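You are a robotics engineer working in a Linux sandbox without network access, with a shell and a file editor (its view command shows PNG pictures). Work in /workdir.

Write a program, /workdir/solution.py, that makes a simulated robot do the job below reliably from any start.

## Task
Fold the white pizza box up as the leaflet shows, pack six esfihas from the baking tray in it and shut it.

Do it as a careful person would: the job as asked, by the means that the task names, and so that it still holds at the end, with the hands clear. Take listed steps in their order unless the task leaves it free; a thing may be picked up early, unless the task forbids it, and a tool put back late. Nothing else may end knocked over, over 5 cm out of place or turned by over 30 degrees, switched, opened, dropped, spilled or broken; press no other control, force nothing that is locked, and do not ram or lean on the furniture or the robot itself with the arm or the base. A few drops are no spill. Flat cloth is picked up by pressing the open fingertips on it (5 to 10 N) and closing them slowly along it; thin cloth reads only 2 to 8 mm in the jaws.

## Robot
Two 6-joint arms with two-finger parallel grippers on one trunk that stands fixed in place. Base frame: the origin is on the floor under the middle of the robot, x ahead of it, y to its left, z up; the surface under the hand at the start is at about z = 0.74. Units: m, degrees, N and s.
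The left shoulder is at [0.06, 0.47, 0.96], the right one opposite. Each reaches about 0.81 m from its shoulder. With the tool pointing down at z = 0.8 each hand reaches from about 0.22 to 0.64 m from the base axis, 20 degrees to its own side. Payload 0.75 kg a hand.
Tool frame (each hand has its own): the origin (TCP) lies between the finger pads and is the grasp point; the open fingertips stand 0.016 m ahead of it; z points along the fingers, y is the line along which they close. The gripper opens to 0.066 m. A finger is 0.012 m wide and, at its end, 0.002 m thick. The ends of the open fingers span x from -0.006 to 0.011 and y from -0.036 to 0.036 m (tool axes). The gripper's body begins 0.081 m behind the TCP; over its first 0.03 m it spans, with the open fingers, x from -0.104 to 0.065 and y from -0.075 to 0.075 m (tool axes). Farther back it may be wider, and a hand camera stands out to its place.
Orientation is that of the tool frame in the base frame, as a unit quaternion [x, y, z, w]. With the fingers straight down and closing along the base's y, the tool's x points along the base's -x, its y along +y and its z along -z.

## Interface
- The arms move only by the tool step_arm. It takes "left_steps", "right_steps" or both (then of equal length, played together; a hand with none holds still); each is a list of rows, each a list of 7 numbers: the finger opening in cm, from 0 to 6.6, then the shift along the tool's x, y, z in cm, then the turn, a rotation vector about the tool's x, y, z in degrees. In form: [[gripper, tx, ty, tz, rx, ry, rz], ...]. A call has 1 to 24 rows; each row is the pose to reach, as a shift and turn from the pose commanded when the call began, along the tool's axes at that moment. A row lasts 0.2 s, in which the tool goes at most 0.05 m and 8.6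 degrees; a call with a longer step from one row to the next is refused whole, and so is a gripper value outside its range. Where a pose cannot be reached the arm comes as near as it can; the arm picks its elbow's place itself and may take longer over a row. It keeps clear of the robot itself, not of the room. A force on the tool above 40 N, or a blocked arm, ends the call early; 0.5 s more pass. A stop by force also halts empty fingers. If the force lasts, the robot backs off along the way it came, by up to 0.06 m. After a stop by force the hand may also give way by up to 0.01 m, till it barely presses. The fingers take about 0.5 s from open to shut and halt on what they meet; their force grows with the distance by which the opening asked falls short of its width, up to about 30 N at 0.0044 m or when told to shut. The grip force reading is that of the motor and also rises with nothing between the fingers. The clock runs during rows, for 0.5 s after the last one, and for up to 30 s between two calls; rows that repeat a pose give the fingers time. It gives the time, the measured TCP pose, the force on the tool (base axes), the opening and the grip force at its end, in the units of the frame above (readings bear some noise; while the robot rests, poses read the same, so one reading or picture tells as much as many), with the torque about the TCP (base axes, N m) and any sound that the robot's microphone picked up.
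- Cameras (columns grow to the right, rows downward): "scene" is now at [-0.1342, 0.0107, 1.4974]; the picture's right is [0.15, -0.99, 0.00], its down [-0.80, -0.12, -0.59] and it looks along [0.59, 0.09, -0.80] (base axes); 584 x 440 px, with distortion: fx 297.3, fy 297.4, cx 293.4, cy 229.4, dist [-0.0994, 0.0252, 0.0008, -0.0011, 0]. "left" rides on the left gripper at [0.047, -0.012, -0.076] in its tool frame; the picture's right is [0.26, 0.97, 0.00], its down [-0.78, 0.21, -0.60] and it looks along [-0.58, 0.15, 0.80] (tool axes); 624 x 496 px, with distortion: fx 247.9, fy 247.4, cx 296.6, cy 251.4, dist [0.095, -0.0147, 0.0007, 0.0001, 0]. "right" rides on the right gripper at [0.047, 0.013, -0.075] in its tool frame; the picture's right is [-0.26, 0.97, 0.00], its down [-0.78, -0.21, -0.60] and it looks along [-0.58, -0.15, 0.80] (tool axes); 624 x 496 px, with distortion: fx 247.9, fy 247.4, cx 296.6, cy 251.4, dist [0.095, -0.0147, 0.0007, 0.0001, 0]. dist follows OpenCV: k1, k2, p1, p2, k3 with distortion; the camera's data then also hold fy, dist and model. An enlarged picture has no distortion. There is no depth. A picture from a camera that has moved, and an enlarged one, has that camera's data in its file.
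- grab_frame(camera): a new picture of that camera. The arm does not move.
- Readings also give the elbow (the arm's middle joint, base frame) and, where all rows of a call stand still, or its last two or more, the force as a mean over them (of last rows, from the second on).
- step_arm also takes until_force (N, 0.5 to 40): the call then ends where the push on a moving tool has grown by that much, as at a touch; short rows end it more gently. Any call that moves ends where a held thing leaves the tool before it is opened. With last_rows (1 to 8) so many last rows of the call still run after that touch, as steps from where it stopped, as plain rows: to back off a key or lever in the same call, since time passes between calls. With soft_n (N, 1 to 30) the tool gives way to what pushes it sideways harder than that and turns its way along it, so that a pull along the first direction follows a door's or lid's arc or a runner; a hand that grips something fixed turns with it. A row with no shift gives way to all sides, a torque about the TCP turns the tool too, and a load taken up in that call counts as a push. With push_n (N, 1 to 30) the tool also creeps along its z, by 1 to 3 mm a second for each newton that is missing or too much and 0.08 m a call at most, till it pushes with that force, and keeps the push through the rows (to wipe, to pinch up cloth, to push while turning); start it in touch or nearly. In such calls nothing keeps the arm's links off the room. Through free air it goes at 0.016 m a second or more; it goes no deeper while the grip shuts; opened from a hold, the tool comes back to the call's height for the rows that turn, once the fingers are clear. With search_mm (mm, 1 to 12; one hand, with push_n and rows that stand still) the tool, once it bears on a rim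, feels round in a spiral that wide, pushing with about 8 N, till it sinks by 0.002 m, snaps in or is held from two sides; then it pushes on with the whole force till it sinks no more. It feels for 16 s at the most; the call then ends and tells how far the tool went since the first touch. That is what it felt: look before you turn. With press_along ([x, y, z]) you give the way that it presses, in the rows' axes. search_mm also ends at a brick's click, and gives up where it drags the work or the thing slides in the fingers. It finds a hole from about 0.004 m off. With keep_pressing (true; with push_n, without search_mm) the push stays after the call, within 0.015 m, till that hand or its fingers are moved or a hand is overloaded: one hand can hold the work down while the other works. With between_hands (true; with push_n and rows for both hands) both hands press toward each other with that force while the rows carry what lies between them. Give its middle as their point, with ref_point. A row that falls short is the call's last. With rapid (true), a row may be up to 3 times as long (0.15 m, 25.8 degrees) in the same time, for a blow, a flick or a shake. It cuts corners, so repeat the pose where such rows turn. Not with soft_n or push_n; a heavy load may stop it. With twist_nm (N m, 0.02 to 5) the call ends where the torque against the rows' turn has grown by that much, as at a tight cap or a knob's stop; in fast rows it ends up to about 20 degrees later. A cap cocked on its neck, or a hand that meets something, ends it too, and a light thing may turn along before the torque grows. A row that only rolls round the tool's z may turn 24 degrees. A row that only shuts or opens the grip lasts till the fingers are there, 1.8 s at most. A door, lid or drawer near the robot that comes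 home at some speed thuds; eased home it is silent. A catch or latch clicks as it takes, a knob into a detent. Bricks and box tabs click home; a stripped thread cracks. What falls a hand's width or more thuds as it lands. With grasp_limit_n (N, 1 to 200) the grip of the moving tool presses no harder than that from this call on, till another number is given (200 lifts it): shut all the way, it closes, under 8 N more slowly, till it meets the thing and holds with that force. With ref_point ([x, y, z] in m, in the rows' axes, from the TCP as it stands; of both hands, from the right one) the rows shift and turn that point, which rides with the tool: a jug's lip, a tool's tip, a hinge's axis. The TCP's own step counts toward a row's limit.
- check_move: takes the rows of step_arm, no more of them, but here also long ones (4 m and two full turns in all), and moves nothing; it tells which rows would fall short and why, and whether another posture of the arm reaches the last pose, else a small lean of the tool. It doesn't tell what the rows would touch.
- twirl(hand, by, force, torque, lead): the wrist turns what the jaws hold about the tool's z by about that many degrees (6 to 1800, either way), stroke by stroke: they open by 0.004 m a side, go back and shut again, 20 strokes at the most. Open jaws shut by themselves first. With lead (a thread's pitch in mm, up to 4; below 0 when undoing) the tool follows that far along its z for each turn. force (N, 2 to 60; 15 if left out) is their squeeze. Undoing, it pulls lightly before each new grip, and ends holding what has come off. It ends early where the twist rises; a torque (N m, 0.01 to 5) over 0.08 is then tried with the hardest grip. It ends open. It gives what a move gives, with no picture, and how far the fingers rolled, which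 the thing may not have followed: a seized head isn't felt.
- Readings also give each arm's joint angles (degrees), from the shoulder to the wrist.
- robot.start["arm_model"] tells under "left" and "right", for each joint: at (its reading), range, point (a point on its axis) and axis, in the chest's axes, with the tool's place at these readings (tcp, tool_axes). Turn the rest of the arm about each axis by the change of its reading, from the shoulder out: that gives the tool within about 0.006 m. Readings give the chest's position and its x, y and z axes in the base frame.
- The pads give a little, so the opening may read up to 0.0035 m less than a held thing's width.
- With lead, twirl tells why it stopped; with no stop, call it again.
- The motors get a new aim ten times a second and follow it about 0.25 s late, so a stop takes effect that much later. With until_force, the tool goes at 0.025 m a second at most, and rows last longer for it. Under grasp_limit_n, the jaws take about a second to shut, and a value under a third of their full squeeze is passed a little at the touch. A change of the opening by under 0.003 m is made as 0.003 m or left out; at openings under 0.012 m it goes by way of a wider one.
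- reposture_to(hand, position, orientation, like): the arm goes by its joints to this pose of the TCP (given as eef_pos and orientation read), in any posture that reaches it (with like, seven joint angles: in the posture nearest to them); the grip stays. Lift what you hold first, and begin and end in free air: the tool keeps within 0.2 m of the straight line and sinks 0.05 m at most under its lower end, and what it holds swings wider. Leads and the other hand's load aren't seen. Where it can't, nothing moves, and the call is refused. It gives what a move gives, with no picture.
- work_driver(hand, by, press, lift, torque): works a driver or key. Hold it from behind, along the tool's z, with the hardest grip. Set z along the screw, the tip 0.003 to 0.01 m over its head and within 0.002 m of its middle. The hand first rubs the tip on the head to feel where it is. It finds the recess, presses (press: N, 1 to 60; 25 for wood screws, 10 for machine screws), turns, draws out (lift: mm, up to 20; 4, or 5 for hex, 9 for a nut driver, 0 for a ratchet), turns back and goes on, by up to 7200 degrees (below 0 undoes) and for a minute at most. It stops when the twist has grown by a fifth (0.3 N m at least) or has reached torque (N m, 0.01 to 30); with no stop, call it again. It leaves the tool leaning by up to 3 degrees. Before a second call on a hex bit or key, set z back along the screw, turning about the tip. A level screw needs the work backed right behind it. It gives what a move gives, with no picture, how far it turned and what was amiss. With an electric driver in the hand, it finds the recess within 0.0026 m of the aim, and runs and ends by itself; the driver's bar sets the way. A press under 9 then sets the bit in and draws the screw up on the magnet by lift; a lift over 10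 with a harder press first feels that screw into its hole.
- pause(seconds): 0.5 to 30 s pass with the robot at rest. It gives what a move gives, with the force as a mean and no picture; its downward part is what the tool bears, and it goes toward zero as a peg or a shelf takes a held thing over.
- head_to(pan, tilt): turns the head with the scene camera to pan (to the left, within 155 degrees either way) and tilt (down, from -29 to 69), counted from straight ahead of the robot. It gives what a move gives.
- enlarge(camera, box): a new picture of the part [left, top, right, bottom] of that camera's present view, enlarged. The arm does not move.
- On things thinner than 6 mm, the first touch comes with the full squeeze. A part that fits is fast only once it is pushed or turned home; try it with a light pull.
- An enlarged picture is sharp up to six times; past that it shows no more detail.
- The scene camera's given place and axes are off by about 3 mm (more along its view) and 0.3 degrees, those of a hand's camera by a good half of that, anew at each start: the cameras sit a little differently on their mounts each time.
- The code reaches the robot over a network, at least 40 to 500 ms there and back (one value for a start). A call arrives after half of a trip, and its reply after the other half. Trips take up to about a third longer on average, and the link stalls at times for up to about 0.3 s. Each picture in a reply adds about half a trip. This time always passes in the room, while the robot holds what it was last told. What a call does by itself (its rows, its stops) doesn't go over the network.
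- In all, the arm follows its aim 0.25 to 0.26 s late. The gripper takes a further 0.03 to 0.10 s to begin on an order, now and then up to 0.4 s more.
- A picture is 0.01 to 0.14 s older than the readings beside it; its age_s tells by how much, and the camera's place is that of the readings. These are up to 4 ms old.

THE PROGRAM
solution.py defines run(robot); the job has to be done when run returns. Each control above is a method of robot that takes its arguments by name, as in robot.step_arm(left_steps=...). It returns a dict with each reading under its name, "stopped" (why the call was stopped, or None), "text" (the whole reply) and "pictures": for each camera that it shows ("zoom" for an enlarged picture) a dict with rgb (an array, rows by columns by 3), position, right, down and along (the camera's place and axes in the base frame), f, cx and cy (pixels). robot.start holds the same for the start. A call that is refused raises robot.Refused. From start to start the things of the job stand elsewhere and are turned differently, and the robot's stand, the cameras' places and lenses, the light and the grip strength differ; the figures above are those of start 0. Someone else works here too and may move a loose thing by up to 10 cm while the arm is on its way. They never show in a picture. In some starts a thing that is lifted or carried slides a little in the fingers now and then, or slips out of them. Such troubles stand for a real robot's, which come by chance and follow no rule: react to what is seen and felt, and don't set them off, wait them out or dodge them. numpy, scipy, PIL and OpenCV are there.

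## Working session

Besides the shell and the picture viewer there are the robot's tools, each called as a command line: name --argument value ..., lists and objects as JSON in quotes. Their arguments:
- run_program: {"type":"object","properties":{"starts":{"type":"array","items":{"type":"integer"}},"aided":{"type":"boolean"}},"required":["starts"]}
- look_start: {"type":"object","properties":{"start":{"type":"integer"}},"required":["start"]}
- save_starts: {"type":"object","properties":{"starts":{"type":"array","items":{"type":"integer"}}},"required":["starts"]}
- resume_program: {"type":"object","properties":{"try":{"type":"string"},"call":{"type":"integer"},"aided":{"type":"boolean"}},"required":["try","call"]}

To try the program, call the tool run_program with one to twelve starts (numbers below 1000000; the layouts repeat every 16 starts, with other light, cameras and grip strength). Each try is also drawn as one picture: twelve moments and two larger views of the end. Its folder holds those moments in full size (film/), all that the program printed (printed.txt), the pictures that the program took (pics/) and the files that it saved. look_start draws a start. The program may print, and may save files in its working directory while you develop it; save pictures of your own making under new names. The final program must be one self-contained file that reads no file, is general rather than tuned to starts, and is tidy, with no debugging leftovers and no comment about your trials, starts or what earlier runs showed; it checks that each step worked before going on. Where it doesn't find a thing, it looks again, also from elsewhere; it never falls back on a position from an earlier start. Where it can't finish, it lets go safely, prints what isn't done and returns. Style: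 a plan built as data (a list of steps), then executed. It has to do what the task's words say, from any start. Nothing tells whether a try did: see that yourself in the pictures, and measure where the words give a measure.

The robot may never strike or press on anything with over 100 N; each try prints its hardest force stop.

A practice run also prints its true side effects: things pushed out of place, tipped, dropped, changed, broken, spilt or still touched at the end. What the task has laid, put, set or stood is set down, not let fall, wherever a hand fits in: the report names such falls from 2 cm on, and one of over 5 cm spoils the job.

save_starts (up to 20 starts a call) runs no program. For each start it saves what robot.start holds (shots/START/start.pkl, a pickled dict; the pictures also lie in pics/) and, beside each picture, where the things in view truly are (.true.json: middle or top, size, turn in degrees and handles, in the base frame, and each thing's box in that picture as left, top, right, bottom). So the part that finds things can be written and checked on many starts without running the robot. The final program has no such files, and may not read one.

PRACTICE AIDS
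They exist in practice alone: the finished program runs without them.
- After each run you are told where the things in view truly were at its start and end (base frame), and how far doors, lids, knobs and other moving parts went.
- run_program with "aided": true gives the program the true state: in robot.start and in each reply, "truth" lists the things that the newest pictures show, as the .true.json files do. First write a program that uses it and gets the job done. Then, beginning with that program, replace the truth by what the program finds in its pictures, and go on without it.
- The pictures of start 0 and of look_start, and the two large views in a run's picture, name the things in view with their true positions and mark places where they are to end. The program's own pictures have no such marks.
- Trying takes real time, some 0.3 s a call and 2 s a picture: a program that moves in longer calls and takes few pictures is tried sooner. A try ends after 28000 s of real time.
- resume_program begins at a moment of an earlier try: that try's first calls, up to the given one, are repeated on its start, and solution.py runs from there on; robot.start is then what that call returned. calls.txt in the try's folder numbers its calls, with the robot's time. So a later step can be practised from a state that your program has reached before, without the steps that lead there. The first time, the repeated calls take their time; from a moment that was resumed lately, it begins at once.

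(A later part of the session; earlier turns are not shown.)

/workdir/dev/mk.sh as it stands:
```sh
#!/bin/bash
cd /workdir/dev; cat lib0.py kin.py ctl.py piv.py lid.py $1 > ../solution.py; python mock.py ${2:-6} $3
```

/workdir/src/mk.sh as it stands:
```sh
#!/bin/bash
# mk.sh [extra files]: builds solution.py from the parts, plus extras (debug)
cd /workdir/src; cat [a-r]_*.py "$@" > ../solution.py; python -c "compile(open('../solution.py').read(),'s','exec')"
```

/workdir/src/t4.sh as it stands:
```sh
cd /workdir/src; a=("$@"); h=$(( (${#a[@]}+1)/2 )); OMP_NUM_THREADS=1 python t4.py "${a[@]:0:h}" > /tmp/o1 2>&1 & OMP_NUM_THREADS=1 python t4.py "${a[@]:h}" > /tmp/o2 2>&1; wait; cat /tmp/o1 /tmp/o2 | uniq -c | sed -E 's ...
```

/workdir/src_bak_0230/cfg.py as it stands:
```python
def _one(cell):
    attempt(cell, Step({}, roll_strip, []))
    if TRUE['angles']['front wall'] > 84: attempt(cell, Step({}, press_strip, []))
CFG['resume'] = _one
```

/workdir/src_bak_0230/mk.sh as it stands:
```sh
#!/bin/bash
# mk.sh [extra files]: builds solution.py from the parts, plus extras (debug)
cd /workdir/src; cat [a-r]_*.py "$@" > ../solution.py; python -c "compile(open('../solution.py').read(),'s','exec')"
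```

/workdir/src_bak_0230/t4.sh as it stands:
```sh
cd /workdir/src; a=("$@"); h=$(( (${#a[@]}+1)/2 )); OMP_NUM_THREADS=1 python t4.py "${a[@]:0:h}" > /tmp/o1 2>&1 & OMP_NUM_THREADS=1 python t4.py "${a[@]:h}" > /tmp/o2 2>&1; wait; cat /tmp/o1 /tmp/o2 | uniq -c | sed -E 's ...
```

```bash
        return self._replace(point=self.point + height * UP)
'''),("self.path([pose._replace(point=pose.point + 8 * UP)])","self.path([pose.above(8)])"))

sub('g_fold.py',
("def pry(cell, options, edge, press, squeeze, leans, bump=0, short=9, movable=True):","def pry(cell, options, outcome, edge, press, squeeze, leans, bump=0, short=9, movable=True):"),
("pry_poses(c, edge, leans[-1]), movable)","pry_poses(c, edge, leans[-1]), [outcome], movable)"),
('''    pry(cell, creases(cell, ear, [PANELS[ear].hinge[0]]), edge, 16, 4, (18, 34), bump=3, **options)
    return {ear: 22}
''','''    pry(cell, ear_creases(cell, ear), {ear: 22}, edge, 16, 4, (18, 34), bump=3, **options)
'''),
('''def slide_in(''','''def ear_creases(cell, ear):
    return creases(cell, ear, [PANELS[ear].hinge[0]])


def slide_in('''),
('''    pry(cell, creases(cell, side, SPOTS), edge, 20, 10, (12, 24, 36, 46), short=7)
    return {side: 40}
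''','''    pry(cell, creases(cell, side, SPOTS), {side: 40}, edge, 20, 10, (12, 24, 36, 46), short=7)
'''),
("lambda c: entry(c) + c.arc(70, 140, 7))","lambda c: entry(c) + c.arc(70, 140, 7), [{side: 73}])"),
("    return {side: 73}\n",""),
("    crease = cell.begin(creases(cell, name, spots), lambda c: [c.at(-anchor, 75, 0, OPEN, INSIDE)] + stroke(c))",
 "    outcome = {name: sprung_back(top - 6), **{ear: -3 for ear in NAMES if PANELS[ear].parent == name}}\n    crease = cell.begin(creases(cell, name, spots), lambda c: [c.at(-anchor, 75, 0, OPEN, INSIDE)] + stroke(c), [outcome])"),
("    return {name: sprung_back(top - 6), **{ear: -3 for ear in NAMES if PANELS[ear].parent == name}}\n",""),
("lambda c: [at(c, start, 70, 32)] + arc(c, start, top))","lambda c: [at(c, start, 70, 32)] + arc(c, start, top),\n                        [{ear: sprung_back(top - 6)}])"),
("    return {ear: sprung_back(top - 6)}\n",""),
("+ arc(c, 0, top), rises=True)","+ arc(c, 0, top),\n                        [{wall: sprung_back(top - 10)}], rises=True)"),
("    return {wall: sprung_back(top - 10)}\n",""),
("cell.begin(creases(cell, name, spots), poses)","cell.begin(creases(cell, name, spots), poses, [{name: sprung_back(top - 5)}])"),
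("    return {name: sprung_back(top - 5)}\n",""),
("-48, 23)[0] + swing(c))","-48, 23)[0] + swing(c),\n                        [strip_at(20, 10, 10)])"),
("    return dict(zip(STRIP, (20, 10, 10)))\n",""),
("lambda c: entry(c) + c.arc(42, 103, 28))","lambda c: entry(c) + c.arc(42, 103, 28), [{'front wall': 49}])"),
("    return {'front wall': 49}\n",""),
('''def slopes(box):''','''def strip_at(*angles):
    return dict(zip(STRIP, angles))


# A wall top that lies on the ears holds the sides upright.
UPRIGHT = {name: 89 for name in NAMES if name.endswith(('side', 'front ear'))}
CAUGHT, LOCKED = {**UPRIGHT, **strip_at(90, 75, 104)}, {**UPRIGHT, **strip_at(89, 89, 90)}
SPRUNG = [strip_at(50, 50, 61), strip_at(48, 50, 15), strip_at(48, 7, 47)]


def slopes(box):'''),
)
cut('g_fold.py','def lever_side(','def pry_side(','''def lever_side(cell, side):
    """Start a side's crease: raise one of its ears, then pry by that ear's edge."""
    ears = {-138: side.replace('side', 'front ear'), 135: side.replace('side', 'back ear')}
    first = bool(max(cell.box['near side'], cell.box['far side']) < 60)

    def room_at(spot, places):
        # Until one side stands the box is hard to move, so the place must also suit the next moves.
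        pairs = zip(creases(cell, side, [spot]), creases(cell, side, [spot / 2]))
        return cell.room_for([pry_poses(crease, 40, 36) + first * ([later.astride(70, 70, 40)] + later.arc(65, 140, 7))
                              for crease, later in pairs], places)

    def effort(spot):
        here, ear = room_at(spot, cell.here())[0], ears[spot]
        lifting = cell.room_for([pry_poses(c, length_of(ear), 34) for c in ear_creases(cell, ear)], cell.here())[0]
        moving = 0 if here > 1 else 2 - min(1, room_at(spot, cell.free_places()).max())
        return moving + (cell.box[ear] <= RAISED) * (1 + 1.5 * (lifting < 1))

    spot = min(ears, key=effort)
    if cell.box[ears[spot]] <= RAISED:
        return lift_ear(cell, ears[spot])
    cell.require(lambda places: room_at(spot, places))
    pry(cell, creases(cell, side, [spot]), {side: 20}, 40, 20, 12, (12, 24, 36), bump=1, movable=False)


''')
cut('g_fold.py','def expect(',None,'''def fold_strip(cell):
    """Fold the strip over the ears and clamp it till the tabs catch; a strip that is curled needs no rolling."""
    start = slopes(cell.box)
    if start[2] < 145:
        return roll_strip(cell, start)
    crease = cell.begin(creases(cell, 'front wall', [0]), lambda c: [curling(c, start)[0].above(45)] + curling(c, start)
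                        + [c.at(-24, 4, 8, 30, INSIDE)], [CAUGHT] + SPRUNG)
    cell.left.path([curling(crease, start)[0].above(6)])
    clamp_strip(cell, crease, start)


def roll_strip(cell, start):
    """Roll the inner wall over by a pinch, and get one finger to each side of the double wall."""
    arm, wall = cell.left, min(92, 144 - cell.box['wall top'] - cell.box['inner wall'])

    def roll(crease):
        # The wall comes upright first; only then does the wall top's crease take the bend.
        poses = []
        for share in np.linspace(0, 1, 16)[1:]:
            raised, slope = min(1, share / 0.6), start[2] + share * (160 - start[2])
            angles = start[0] + raised * (wall - start[0]), slope - cell.box['inner wall'] - 8 * raised, slope
            poses.append(on_strip(crease, angles, 18))
        return poses

    crease = cell.begin(creases(cell, 'front wall', [0]), lambda c: [on_strip(c, start, 65, 24)] + roll(c)
                        + [c.at(-29, 46, -25, 44, INSIDE), c.at(-24, 4, 8, 30, INSIDE)], [CAUGHT] + SPRUNG)
    arm.path([on_strip(crease, start, 18, 18)])
    arm.path([on_strip(crease, start, 18)])
    arm.path(roll(crease)[:9], 3, swing=8)
    arm.path(roll(crease)[9:], 7, swing=8)
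    # The upper finger holds the inner wall down while the other comes out from under it and takes its place.
    s, z = crease.tip(OUTSIDE)
    way = (s, z - 1, 70, 8), (0.7 * s - 7, z - 3, 62, 18), (0.3 * s - 17, 47, 48, 28), (-24, 45, 30, 32)
    arm.path([crease.at(*pose, OUTSIDE) for pose in way], 10, step=4, swing=7)
    arm.path([crease.at(-24, 45, -24, 32, OUTSIDE)], 10, swing=7)
    expect(crease.tip(OUTSIDE)[1] < 54, 'the inner wall does not go down')
    arm.path([crease.at(-24, 45, -24, 2, OUTSIDE)], 10)
    arm.path([crease.at(-26, 46, 25, 2, INSIDE)], 8, swing=7)
    arm.path([crease.at(-26, 46, 25, gap, INSIDE) for gap in range(8, 51, 6)], 8)
    arm.path([crease.at(-26, 46, -22, 50, INSIDE)], 8, swing=7)
    clamp_strip(cell, crease, np.array([86, 174, 188]))


def curling(crease, start):
    """Poses that curl the strip on from these slopes: one fingertip on the inner wall, the other behind the wall."""
    poses = []
    for share in np.linspace(0, 1, 7):
        wall, top, inner = start + np.minimum(1, share / np.array([0.7, 0.7, 1])) * ((90, 182, 220) - start)
        pressing = cs(np.array([wall, top, inner, inner - 90])) @ (FRONT, TOP, 21, 1.5) + (0, CARD / 2)
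        span = cs(np.array([wall, wall - 90])) @ (32, 2.5 + 4 * (share == 0)) + (0, CARD / 2) - pressing
        lean = max(-45, bearing(span))
        poses.append(crease.at(*pressing, lean, span[0] / cs(lean)[0], INSIDE))
    return poses


def clamp_strip(cell, crease, start):
    """Push the inner wall down with a fingertip, then squeeze it against the front wall."""
    arm = cell.left
    arm.path(curling(crease, start), 7, step=4)
    arm.path([crease.at(-26, 16, 0, 29, INSIDE), crease.at(-26, 7, 0, 28, INSIDE),
              crease.at(-24, 4, 0, 25, INSIDE, 22)], 5, step=4)
    expect(crease.tip(INSIDE)[1] < 10, 'the inner wall does not go down')
    # The leaning pad lifts the inner wall's edge, so that its tabs ride over the base to their slots.
    arm.path([crease.at(-24, 4, 8, 30.5, INSIDE, 27)], 4, swing=2)
    arm.path([crease.at(-17, 5, 8, 23, INSIDE, 18)], step=2)
    arm.path([crease.at(-8, 6.2, 8, 15.3, INSIDE, 5)], step=2)
    s, z = crease.tip(INSIDE)
    for squeeze in (14, 10, 7, 4):
        arm.path([crease.at(s, z - 3, 8, 10, INSIDE, 0)], 6, grasp_limit_n=squeeze)
    arm.fingers(20)
    arm.path([crease.at(-18, z + 3, 4, 34, INSIDE)], grasp_limit_n=200)
    arm.path([arm.goal.above(80)])


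def press_strip(cell):
    """Press the wall top with both fingertips until the tabs click home."""
    arm = cell.left

    def at(crease, z):
        return Pose(cell.box.to_world((0, -101, z)), frame(-UP, cell.box.axes[:, 0] * crease.sign), 40)

    crease = cell.begin(creases(cell, 'front wall', [0]), lambda c: [at(c, 95), at(c, 44)], [CAUGHT] + SPRUNG)
    arm.path([at(crease, 57)])
    arm.settle()
    for push, z in ((3, 47), (7, 46), (13, 45)):
        arm.path([at(crease, z)], push)
    arm.path([at(crease, 99)])
    if cell.clicks >= 2:
        cell.box, cell.outcomes, cell.locked = cell.box.bent(LOCKED), [], True
''')
sub('h_move.py',
("for crease in creases(cell, ear, [PANELS[ear].hinge[0]]) * bool","for crease in ear_creases(cell, ear) * bool"),
("pried = not prying or max(cell.margins(arm, prying, p, start[None])[0] for p in (BENT, FLIPPED)) > -3","pried = not prying or cell.room_for([prying], cell.here())[0] > -3"),
("cell.margins(arm, poses, posture, start[None])[0]","cell.margins(arm, poses, posture, cell.here())[0]"),
("cell.room.for_box(cell.box, start[None])[0]","cell.room.for_box(cell.box, cell.here())[0]"),
('''    if not best[1]:
        raise Retry('the box cannot be moved')
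''','''    expect(best[1], 'the box cannot be moved')
'''),
("lambda: grip_on(crease)[0], posture)","lambda: grip_on(crease)[0], posture, [])"),
("[pose._replace(point=pose.point + 3 * UP) for pose in carried]","[pose.above(3) for pose in carried]"),
("    return {}\n",""))
sub('f_cell.py',('''        if not choices:
            raise Retry('the hand cannot get a view')
''','''        expect(choices, 'the hand cannot get a view')
'''))

open('i_pack.py','w').write('''

# ---------------------------------------------------------------- packing and shutting

SLOTS = np.array([(-50, 63), (28, 63), (-28, 3), (50, 3), (-50, -57), (28, -57)], float)  # from the lid's end
STEEPEST = 28  # the tilt beyond which the hand's camera would meet a wall


def round_esfiha(arm, point, tilt, height, grip=None):
    """The pose with the pads over an esfiha at this point, and the fingertips that high above the table."""
    pose = arm.slanted(np.r_[point[:2], TABLE + height + 4 * cs(tilt)[1]], tilt)
    return arm.slanted(pose.point + 8 * pose.axes[:, 2] * [1, 1, 0], tilt, grip)


def least_tilt(arm, points):
    """The least tilt with which an arm reaches esfihas at all these points, if it does."""
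    for tilt in range(4, STEEPEST + 1, 4):
        poses = [round_esfiha(arm, point, tilt, height) for point in points for height in (0, 70)]
        if arm.margin(*stack(poses), PLANAR) > (0 if tilt == STEEPEST else 4):
            return tilt


def on_wall_top(cell, tilt):
    return cell.right.slanted(cell.box.to_world((0, -98, 49)), tilt)


def behind_lid(box, back, lid, distance=None, off=3):
    """The pose with both fingertips on the lid's outside, or that far off it, for these angles of its creases."""
    along, (cos, sin) = cs(back + lid), cs(np.interp(back + lid, (90, 180), (50, 38)))
    distance = distance or np.interp(back + lid, (90, 150), (185, 125))
    v, z = (WALL_V, CARD / 2) + BACK * cs(back) + distance * along + off * along[::-1] * [1, -1]
    return Pose(box.to_world((0, v, max(z, 8))), box.axes @ frame((0, -sin, -cos), np.array([1.0, 0, 0])), 50)


def lid_sweep(box):
    """Poses that get under the lid's end, swing it up and bring it down till the flap is over the front wall."""
    back, lid = min(87, box['back wall'] - 3), min(56, box['lid'])
    entry = [behind_lid(box, back, lid, distance, 14) for distance in (235, 192)]
    return ([entry[0].above(100)] + entry
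            + [behind_lid(box, angle, lid, off=np.interp(angle, (10, 36), (12, 3))) for angle in steps(back, 90, 11)]
            + [behind_lid(box, 90, angle) for angle in steps(lid, 66, 10)])


def station_room(cell, places, slots):
    """The room at these places for shutting the box, and for the right hand to reach these slots."""
    poses = ([on_wall_top(cell, 42).above(60), on_wall_top(cell, 29)]
             + [round_esfiha(cell.right, cell.box.to_world((*slot, 0)), STEEPEST, 0) for slot in slots])
    skew = abs(bearing(places[:, :2] - SHOULDER['right'][:2]) - 90 - places[:, 2])
    return np.min([cell.margins(cell.right, poses, PLANAR, places), cell.room.for_box(cell.box, places, rises=True),
                   cell.room_for([lid_sweep(cell.box) + [behind_lid(cell.box, 90, 92)]], places), (30 - skew) / 2], 0)


def require_station(cell):
    """Have the box where the right hand reaches all slots or, with the tray in the way, at least the nearest."""
    if station_room(cell, cell.here(), SLOTS)[0] < 1:
        slots = SLOTS if station_room(cell, cell.free_places(), SLOTS).max() > 5 else SLOTS[-2:-1]
        cell.require(lambda places: station_room(cell, places, slots))


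def measure_right(cell):
    require_station(cell)
    cell.left.park()
    cell.measure(cell.right, 6)
    cell.right.measured = True


def astray(esfiha):
    return np.linalg.norm(SLOTS - esfiha, axis=1).min() > 14


def holds(count):
    """A test for that many esfihas in their slots; all six may also lie elsewhere, apart and off the walls."""
    def test(cell):
        spread = (len(cell.packed) == len(SLOTS) and abs(np.array(cell.packed) - (0, 4)).max() < 70
                  and not cKDTree(cell.packed).query_pairs(50))
        return spread or sum(not astray(esfiha) for esfiha in cell.packed) >= count
    return test


def next_carry(cell):
    """The arm, esfiha, slot and tilt for the next carry. Slots beyond the right hand are filled by the left."""
    box = cell.box
    outside = sorted(map(box.to_box, cell.esfihas_outside(cell.overview())), key=lambda e: -e[1])
    sources = [e for e in cell.packed if astray(e)] + [e[:2] for e in outside]
    for slot, arm in product(SLOTS, (cell.right, cell.left)):
        nearer = [e for e in cell.packed if e[1] < slot[1] - 30 and arm is cell.left]
        for source in sources + nearer * (not least_tilt(cell.right, [box.to_world((*slot, 0))])):
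            ends = [box.to_world((*point, 14)) for point in (source, slot)]
            if all(e is source or np.linalg.norm(e - slot) > 53 for e in cell.packed) and least_tilt(arm, ends):
                return arm, ends[0], slot, least_tilt(arm, ends)
    raise Retry('no esfiha is seen within reach')


def come_down(arm, pose):
    """Lower the fingers, or what they hold, lightly on the surface under this pose."""
    arm.path([pose.above(25)])
    arm.settle()
    arm.path([pose.above(10)], step=5)
    expect(arm.pose().point[2] < pose.point[2] + 16, 'something is in the way')
    arm.move(pose.point - 4 * UP, 0.5, step=4)
    arm.goal = Pose(np.r_[pose.point[:2], arm.pose().point[2]], pose.axes)


def carrying(cell, arm, start, end, tilt):
    """Poses between two points, low over the tray and the base and higher over the walls."""
    points = np.linspace(start, end, int(np.linalg.norm(end - start) / 20) + 2)
    from_wall = abs((abs(cell.box.to_box(points)[:, :2]) - (SIDE_U, EAR_V)).max(1))
    return [round_esfiha(arm, point, tilt, height)
            for point, height in zip(points, np.interp(from_wall, (50, 80), (58, 34)))]


def pack_esfiha(cell):
    """Take one esfiha gently by its rim and set it down in its slot."""
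    require_station(cell)
    arm, source, slot, tilt = next_carry(cell)
    arm.go(round_esfiha(arm, source, tilt, 75, OPEN), PLANAR)
    seen = [e for e in find_esfihas(arm.view(), source, 70) if np.linalg.norm(e - source) < 25]
    expect(seen, 'the esfiha has moved')
    source = seen[0]
    come_down(arm, round_esfiha(arm, source, tilt, 4))
    arm.path([arm.goal.above(2)])
    arm.fingers(0, grasp_limit_n=3.5)
    expect(42 < arm.width < 58, 'the esfiha is not in the fingers')
    way = carrying(cell, arm, source, cell.box.to_world((*slot, 14)), tilt)
    arm.path(way, step=25)
    expect(arm.width > 35, 'the esfiha has slipped out')
    if cell.confirm(arm):
        come_down(arm, round_esfiha(arm, cell.box.to_world((*slot, 14)), tilt, 4))
    else:
        arm.path([pose.above(25) for pose in way[::-1]], step=25)
        come_down(arm, round_esfiha(arm, source, tilt, 4))
    arm.fingers(64)
    arm.path([arm.goal.above(75)], grasp_limit_n=200)


def shut_lid(cell):
    """The left hand swings the lid shut; the right holds the box and guides the flap in with its fingers' edge."""
    left, right = cell.left, cell.right
    cell.require(lambda places: station_room(cell, places, []))
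    left.go(lid_sweep(cell.box)[0], cell.choose([cell.box], lid_sweep)[1])
    right.go(on_wall_top(cell, 30).above(60), PLANAR)
    expect(cell.confirm(right), 'the box has moved')
    right.fingers(0)
    box, inward = cell.box, cell.box.axes[:, 1]
    higher = right.touch(on_wall_top(cell, 42), 2)
    expect(abs(higher) < 6, 'the right hand has missed the wall top')
    right.path([right.goal], inward - 10 * UP)
    cell.focus = Crease(cell, 'near side', -20, 1)
    cell.outcomes = [{'back wall': 88, 'lid': 93, 'flap': 86}, {'back wall': 48, 'lid': 47}]
    sweep = lid_sweep(box)
    left.path(sweep, step=15)
    right.path([on_wall_top(cell, 29).above(higher)], 2 * inward - 12 * UP)
    left.path([behind_lid(box, 90, angle) for angle in (72, 78, 84, 88)], 2, step=6)
    right.move(right.goal.point + 15 * UP - 10 * inward)
    right.move(right.goal.point + 25 * UP - 110 * inward, step=30)
    if left.pose().point[2] < TABLE + 64:
        left.path([behind_lid(box, 90, 92)], 9)
        left.path([left.goal.above(100)])
    else:
        left.path(sweep[:2:-1][:8], step=15)
''')

open('p_plan.py','w').write('''

# ---------------------------------------------------------------- the plan

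Step = namedtuple('Step', 'done move arguments', defaults=[()])
Stage = namedtuple('Stage', 'title steps')
ALLOWANCE = 18  # for one step; its own move costs 3, and moving the box for it 1


def bent(goal):
    """A test for one of these creases having reached its angle."""
    return lambda cell: any(cell.box[name] >= angle for name, angle in goal.items())


def side_steps(which):
    side = which + ' side'
    return [Step(bent({side: 14}), lever_side, [side]),
            Step(bent({side: 32}), pry_side, [side]),
            Step(bent({side: 60}), bite_side, [side]),
            Step(bent({side: 78}), draw_over, [side, (0, 45, -45), 45, 162])]


def ear_steps(which):
    front, back = which + ' front ear', which + ' back ear'
    return [Step(bent({front: 70}), roll_ear, [front, 148, 36, 18, 85]),
            Step(bent({back: 81}), roll_ear, [back, 162, 40, 22, 95])]


def wing_steps(which):
    wing = which + ' wing'
    return [Step(bent({wing: 45}), bend_tab, [wing, (260, 225, 295), 126, 75]),
            Step(bent({wing: 86}), draw_over, [wing, (260, 225, 295), 38, 173])]


PLAN = [
    Stage('find the box', [Step(lambda cell: cell.left.measured, Cell.start)]),
    Stage('fold the sides up', side_steps('far') + side_steps('near')),
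    Stage('fold the four ears in', ear_steps('near') + ear_steps('far')),
    Stage('fold the front wall up and roll it over the ears', [
        Step(bent({'front wall': 9, STRIP: 34}), rock, ['front wall', 44]),
        Step(bent({STRIP: 34}), raise_strip),
        Step(bent({'front wall': 42, STRIP: 85}), raise_wall),
        Step(bent({'front wall': 82}), fold_strip),
        Step(lambda cell: cell.locked, press_strip)]),
    Stage('raise the back wall and the lid', [Step(bent({'back wall': 7}), rock, ['back wall', 46])]),
    Stage('fold the wings and the flap in', wing_steps('far') + wing_steps('near')
          + [Step(bent({'flap': 50}), bend_tab, ['flap', [0], 116, 75])]),
    Stage('pack six esfihas', [Step(lambda cell: cell.right.measured, measure_right)]
          + [Step(holds(count), pack_esfiha) for count in range(1, 7)]),
    Stage('shut the lid', [Step(bent({LONG: 174}), shut_lid)]),
]


def attempt(cell, step):
    """Make a step's move, or move the box for it; returns what that cost of the step's allowance."""
    try:
        step.move(cell, *step.arguments)
        return 3
    except Misplaced as need:
        move_box(cell, *need.args)
        return 1


def let_go(cell):
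    for arm in (cell.right, cell.left):
        with suppress(Retry):
            arm.let_go()


def work(cell, stage):
    """Go on with the first step of a stage that is not done, and look after each move; True once all are done."""
    spent, index, moved = [0] * len(stage.steps), 0, False
    while spent[index] < ALLOWANCE + 6:
        try:
            if moved and cell.left.measured:
                cell.look()
            pending = [k for k, step in enumerate(stage.steps) if not step.done(cell)]
            if not pending or spent[pending[0]] >= ALLOWANCE:
                return not pending
            index, moved = pending[0], True
            spent[index] += attempt(cell, stage.steps[index])
        except Retry as reason:
            print('again:', reason)
            spent[index] += 2
            let_go(cell)
    return False


def run(robot):
    cell, remaining = Cell(robot), list(PLAN)
    while remaining and work(cell, remaining[0]):
        del remaining[0]
    let_go(cell)
    for arm in (cell.right, cell.left):
        with suppress(Retry):
            arm.park()
    print('not done: ' + '; '.join(stage.title for stage in remaining) if remaining else 'the box is packed and shut')
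''')
sub('a_base.py',("from itertools import product\n","from contextlib import suppress\nfrom itertools import product\n"))

sub('z_debug.py',
('''def compare(cell, tag, prior, worked, expected):
''','''def compare(cell, tag, prior, outcomes):
    expected = {n for o in outcomes for n in o}
'''),
("if n == worked or n in expected), 'BAD '","if n in expected), 'packed %s' % np.round(cell.packed).tolist() if cell.packed and tag == 'LOOK' else '', 'BAD '"),
("worked=worked, expected=expected, est","outcomes=outcomes, est"),
('''def _(old, cell, expected=None):
    prior, worked = cell.box.copy(), cell.focus and cell.focus.name
    old(cell, expected); compare(cell, 'LOOK', prior, worked, expected or {})
''','''def _(old, cell):
    prior, outcomes = cell.box.copy(), cell.outcomes
    old(cell); compare(cell, 'LOOK', prior, outcomes)
    if cell.packed: log('  true es', [np.round(cell.box.to_box(e)).tolist() for e in TRUE['es']])
'''),
("room=cell.room.__dict__ if False else None, tray=cell.tray, el","el"),
("if k in ('packed', 'clicks')})","if k in ('packed', 'clicks', 'locked')}, mr=cell.right.measured, title=PLAN[STATE.get('stage', 0)].title)"),
('''def _(old, cell, crease, hover, posture):
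    prior = cell.box.copy(); old(cell, crease, hover, posture); compare(cell, 'hover %s %s %+d %+d' % (AB[crease.name], fmt(crease.spot[:2]), crease.sign, posture), prior, None, {})''',
'''def _(old, cell, crease, hover, posture, outcomes):
    prior = cell.box.copy(); old(cell, crease, hover, posture, outcomes); compare(cell, 'hover %s %s %+d %+d' % (AB[crease.name], fmt(crease.spot[:2]), crease.sign, posture), prior, [])
@wrap(Cell, 'confirm')
def _(old, cell, arm):
    prior = cell.box.copy(); ok = old(cell, arm)
    if not ok or arm.side == 'right' or cell.right.measured: compare(cell, 'confirm %s %s' % (arm.side, ok), prior, [])
    return ok'''),
('''    old(cell, arm, count); log('MEASURED', arm.side, arm.error, 'box', cell.box.place, TRUE['place'])
    if arm.side == 'left' and TRUE''','''    vs = old(cell, arm, count); log('MEASURED', arm.side, arm.error, 'box', cell.box.place, TRUE['place'])
    if arm.side == 'left' and TRUE'''),
("pickle.dump(cell.room.__dict__, open(STATE['room'], 'wb'))\n","pickle.dump(cell.room.__dict__, open(STATE['room'], 'wb'))\n    return vs\n"),
("cell.left.error, cell.right.error, cell.tray = st['el'], st['er'], st['tray'];","cell.left.error, cell.right.error, cell.left.measured, cell.right.measured = st['el'], st['er'], True, st.get('mr', False);"),
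("    for stage in PLAN[st['stage']:]: work(cell, stage)","    for stage in PLAN[st['stage'] + ('title' not in st):]:\n        if not work(cell, stage): log('GAVE UP', stage.title); break"),
("log('STEP', step.move.__name__, *step.arguments[:1], 'call', cell.robot.n)","log('STEP', step.move.__name__, *step.arguments[:1], 'call', cell.robot.n, 'real %.0f' % (time.time() - T0))"),
("STATE = {}\n","STATE = {}; T0 = time.time()\n"),
)
sub('t4.py',
("; cell.room.survey(view,cell.box,es); cell.tray=np.median(es,0); cell.es=es","; cell.room.survey(view,cell.box,es); cell.es=es; cell.left.measured=True"),
)
E
cat > t4.py <<'E'
"""Offline planner test: moves succeed, looks give the nominal outcome."""
exec(open('/workdir/src/t2.py').read())
def trial(n):
    global next_carry,find_esfihas,expect
    r=Robot(n); cell=Cell(r); T=[t for t in truth0(n)['things']]; b=[t for t in T if t['name']=='white pizza box'][0]
    view=View(pickle.load(open('/workdir/over/%d.pkl'%n,'rb'))); cell.box=Box((b['centre'][0]*1000,b['centre'][1]*1000,b['yaw']))
    es=[e for e in FE(view,(450,-120),330) if abs(cell.box.to_box(e)[:2]).max()>110]; cell.room.survey(view,cell.box,es); cell.left.measured=True; cell.clicks=2
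    out=[]; last=[cell.box.place.copy()]
    def look():
        if abs(cell.box.place-last[0]).max()>1: out.append('->(%.0f,%.0f,%.0f)'%tuple(cell.box.place)); last[0]=cell.box.place.copy()
        cell.box=cell.box.bent(cell.outcomes[0] if cell.outcomes else {}); cell.focus=None; cell.outcomes=[]
    ch=cell.choose
    def choose(o,p):
        c,post=ch(o,p); out.append('%s%+.0f'%(''.join(w[0] for w in getattr(c,'name','SHUT').split()),cell.margins(cell.left,p(c),post,cell.here())[0])); return c,post
    def nc(cell):
        global SRC
        a,s,slot,t=NC(cell); out.append('%s%d'%(a.side[0].upper(),t)); SRC=s
        k=[i for i,e in enumerate(es) if np.linalg.norm(e-s)<5]
        if k: del es[k[0]]
        else: out[-1]+='*'; cell.packed=[e for e in cell.packed if np.linalg.norm(e-cell.box.to_box(s)[:2])>5]
        cell.packed.append(slot.copy()); return a,s,slot,t
    def expect(h,o):
        if not h and o not in ('the esfiha is not in the fingers','the esfiha has slipped out'): raise Retry(o)
    next_carry=nc; find_esfihas=lambda *a:[SRC]
    cell.look=look; cell.confirm=lambda a:True; cell.choose=choose; cell.overview=lambda:None; cell.esfihas_outside=lambda v:es
    def measure(arm,count):
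        out.append('views %d'%len([c for spot in product((-90, 90), (-120, 120, 320), [0]) for c in arm.viewpoints(cell.box.to_world(spot), 230, (-25, 0, 20, 40))]))
    cell.measure=measure
    Arm.settle=lambda s:0; Arm.view=lambda s:0
    def touch(s,pose,push): s.path([pose]); return 0
    Arm.touch=touch
    for stage in PLAN[1:]:
        if not work(cell,stage): out.append('GIVEUP %s'%stage.title); break
        out.append('|')
    print(n,' '.join(out),r.n); return cell
NC,FE=next_carry,find_esfihas
if __name__=='__main__':
    for n in map(int,sys.argv[1:]): trial(n)
E
sed -i 's/cut -c5-480/cut -c5-620/' t4.sh; : > cfg.py; ./mk.sh z_debug.py; time bash t4.sh 6 7
```

```text
  1 6 fbe-1 ->(390,140,15) fs+13 fs+13 fs+9 fs+15 ->(420,160,0) nbe+11 ns+9 ns+13 ->(460,220,15) ns+12 ns+11 | nfe+14 nbe+17 ->(330,220,0) ffe+12 fbe+31 | fw+3 ->(310,400,0) fw+12 fw+15 fw+12 fw+24 | ->(370,400,0) bw+15 | ->(290,400,-5) fw+10 fw+10 ->(290,400,-35) nw+21 nw+17 ->(310,380,-10) f+12 | ->(360,140,-15) views 43 R16 L4* R16 L4* R16 L4* R16 L4* R16 R24 | S+16 | 516
  9 again: no esfiha is seen within reach
  1 7 ffe+8 nfe+2 ->(360,340,15) fs+13 fs+13 fs+12 fs+10 ns+10 ->(400,340,15) ns+12 ->(420,320,25) ns+13 ns+19 | nfe+26 ->(420,320,0) nbe+12 ffe+10 fbe+13 | fw+12 ->(370,440,0) fw+12 fw+15 fw+18 fw+28 | bw+17 | ->(280,420,-10) fw+10 fw+14 ->(280,420,-35) nw+22 nw+18 ->(330,420,0) f+13 | ->(340,200,0) views 30 L4 L28 L12 L28 R28 GIVEUP pack six esfihas 421
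real	0m39.684s
user	1m4.423s
sys	0m9.090s
```

```bash
cd /workdir; wc -l src/*.py; cat mk.sh; cat cfg.py; cat t4.sh
```

```text
    82 src/a_base.py
   159 src/b_model.py
   246 src/c_vision.py
     0 src/cfg.py
   321 src/d_arm.py
    73 src/e_room.py
   175 src/f_cell.py
   420 src/g_fold.py
    70 src/h_move.py
   160 src/i_pack.py
    29 src/mock.py
    97 src/p_plan.py
    15 src/t0.py
     5 src/t1.py
     2 src/t2.py
    31 src/t3.py
    38 src/t4.py
    26 src/t5.py
    12 src/t6.py
    30 src/t7.py
    20 src/x_cal.py
    16 src/x_probe.py
   120 src/z_debug.py
  2147 totalcat: mk.sh: No such file or directory
cat: cfg.py: No such file or directory
cat: t4.sh: No such file or directory
```

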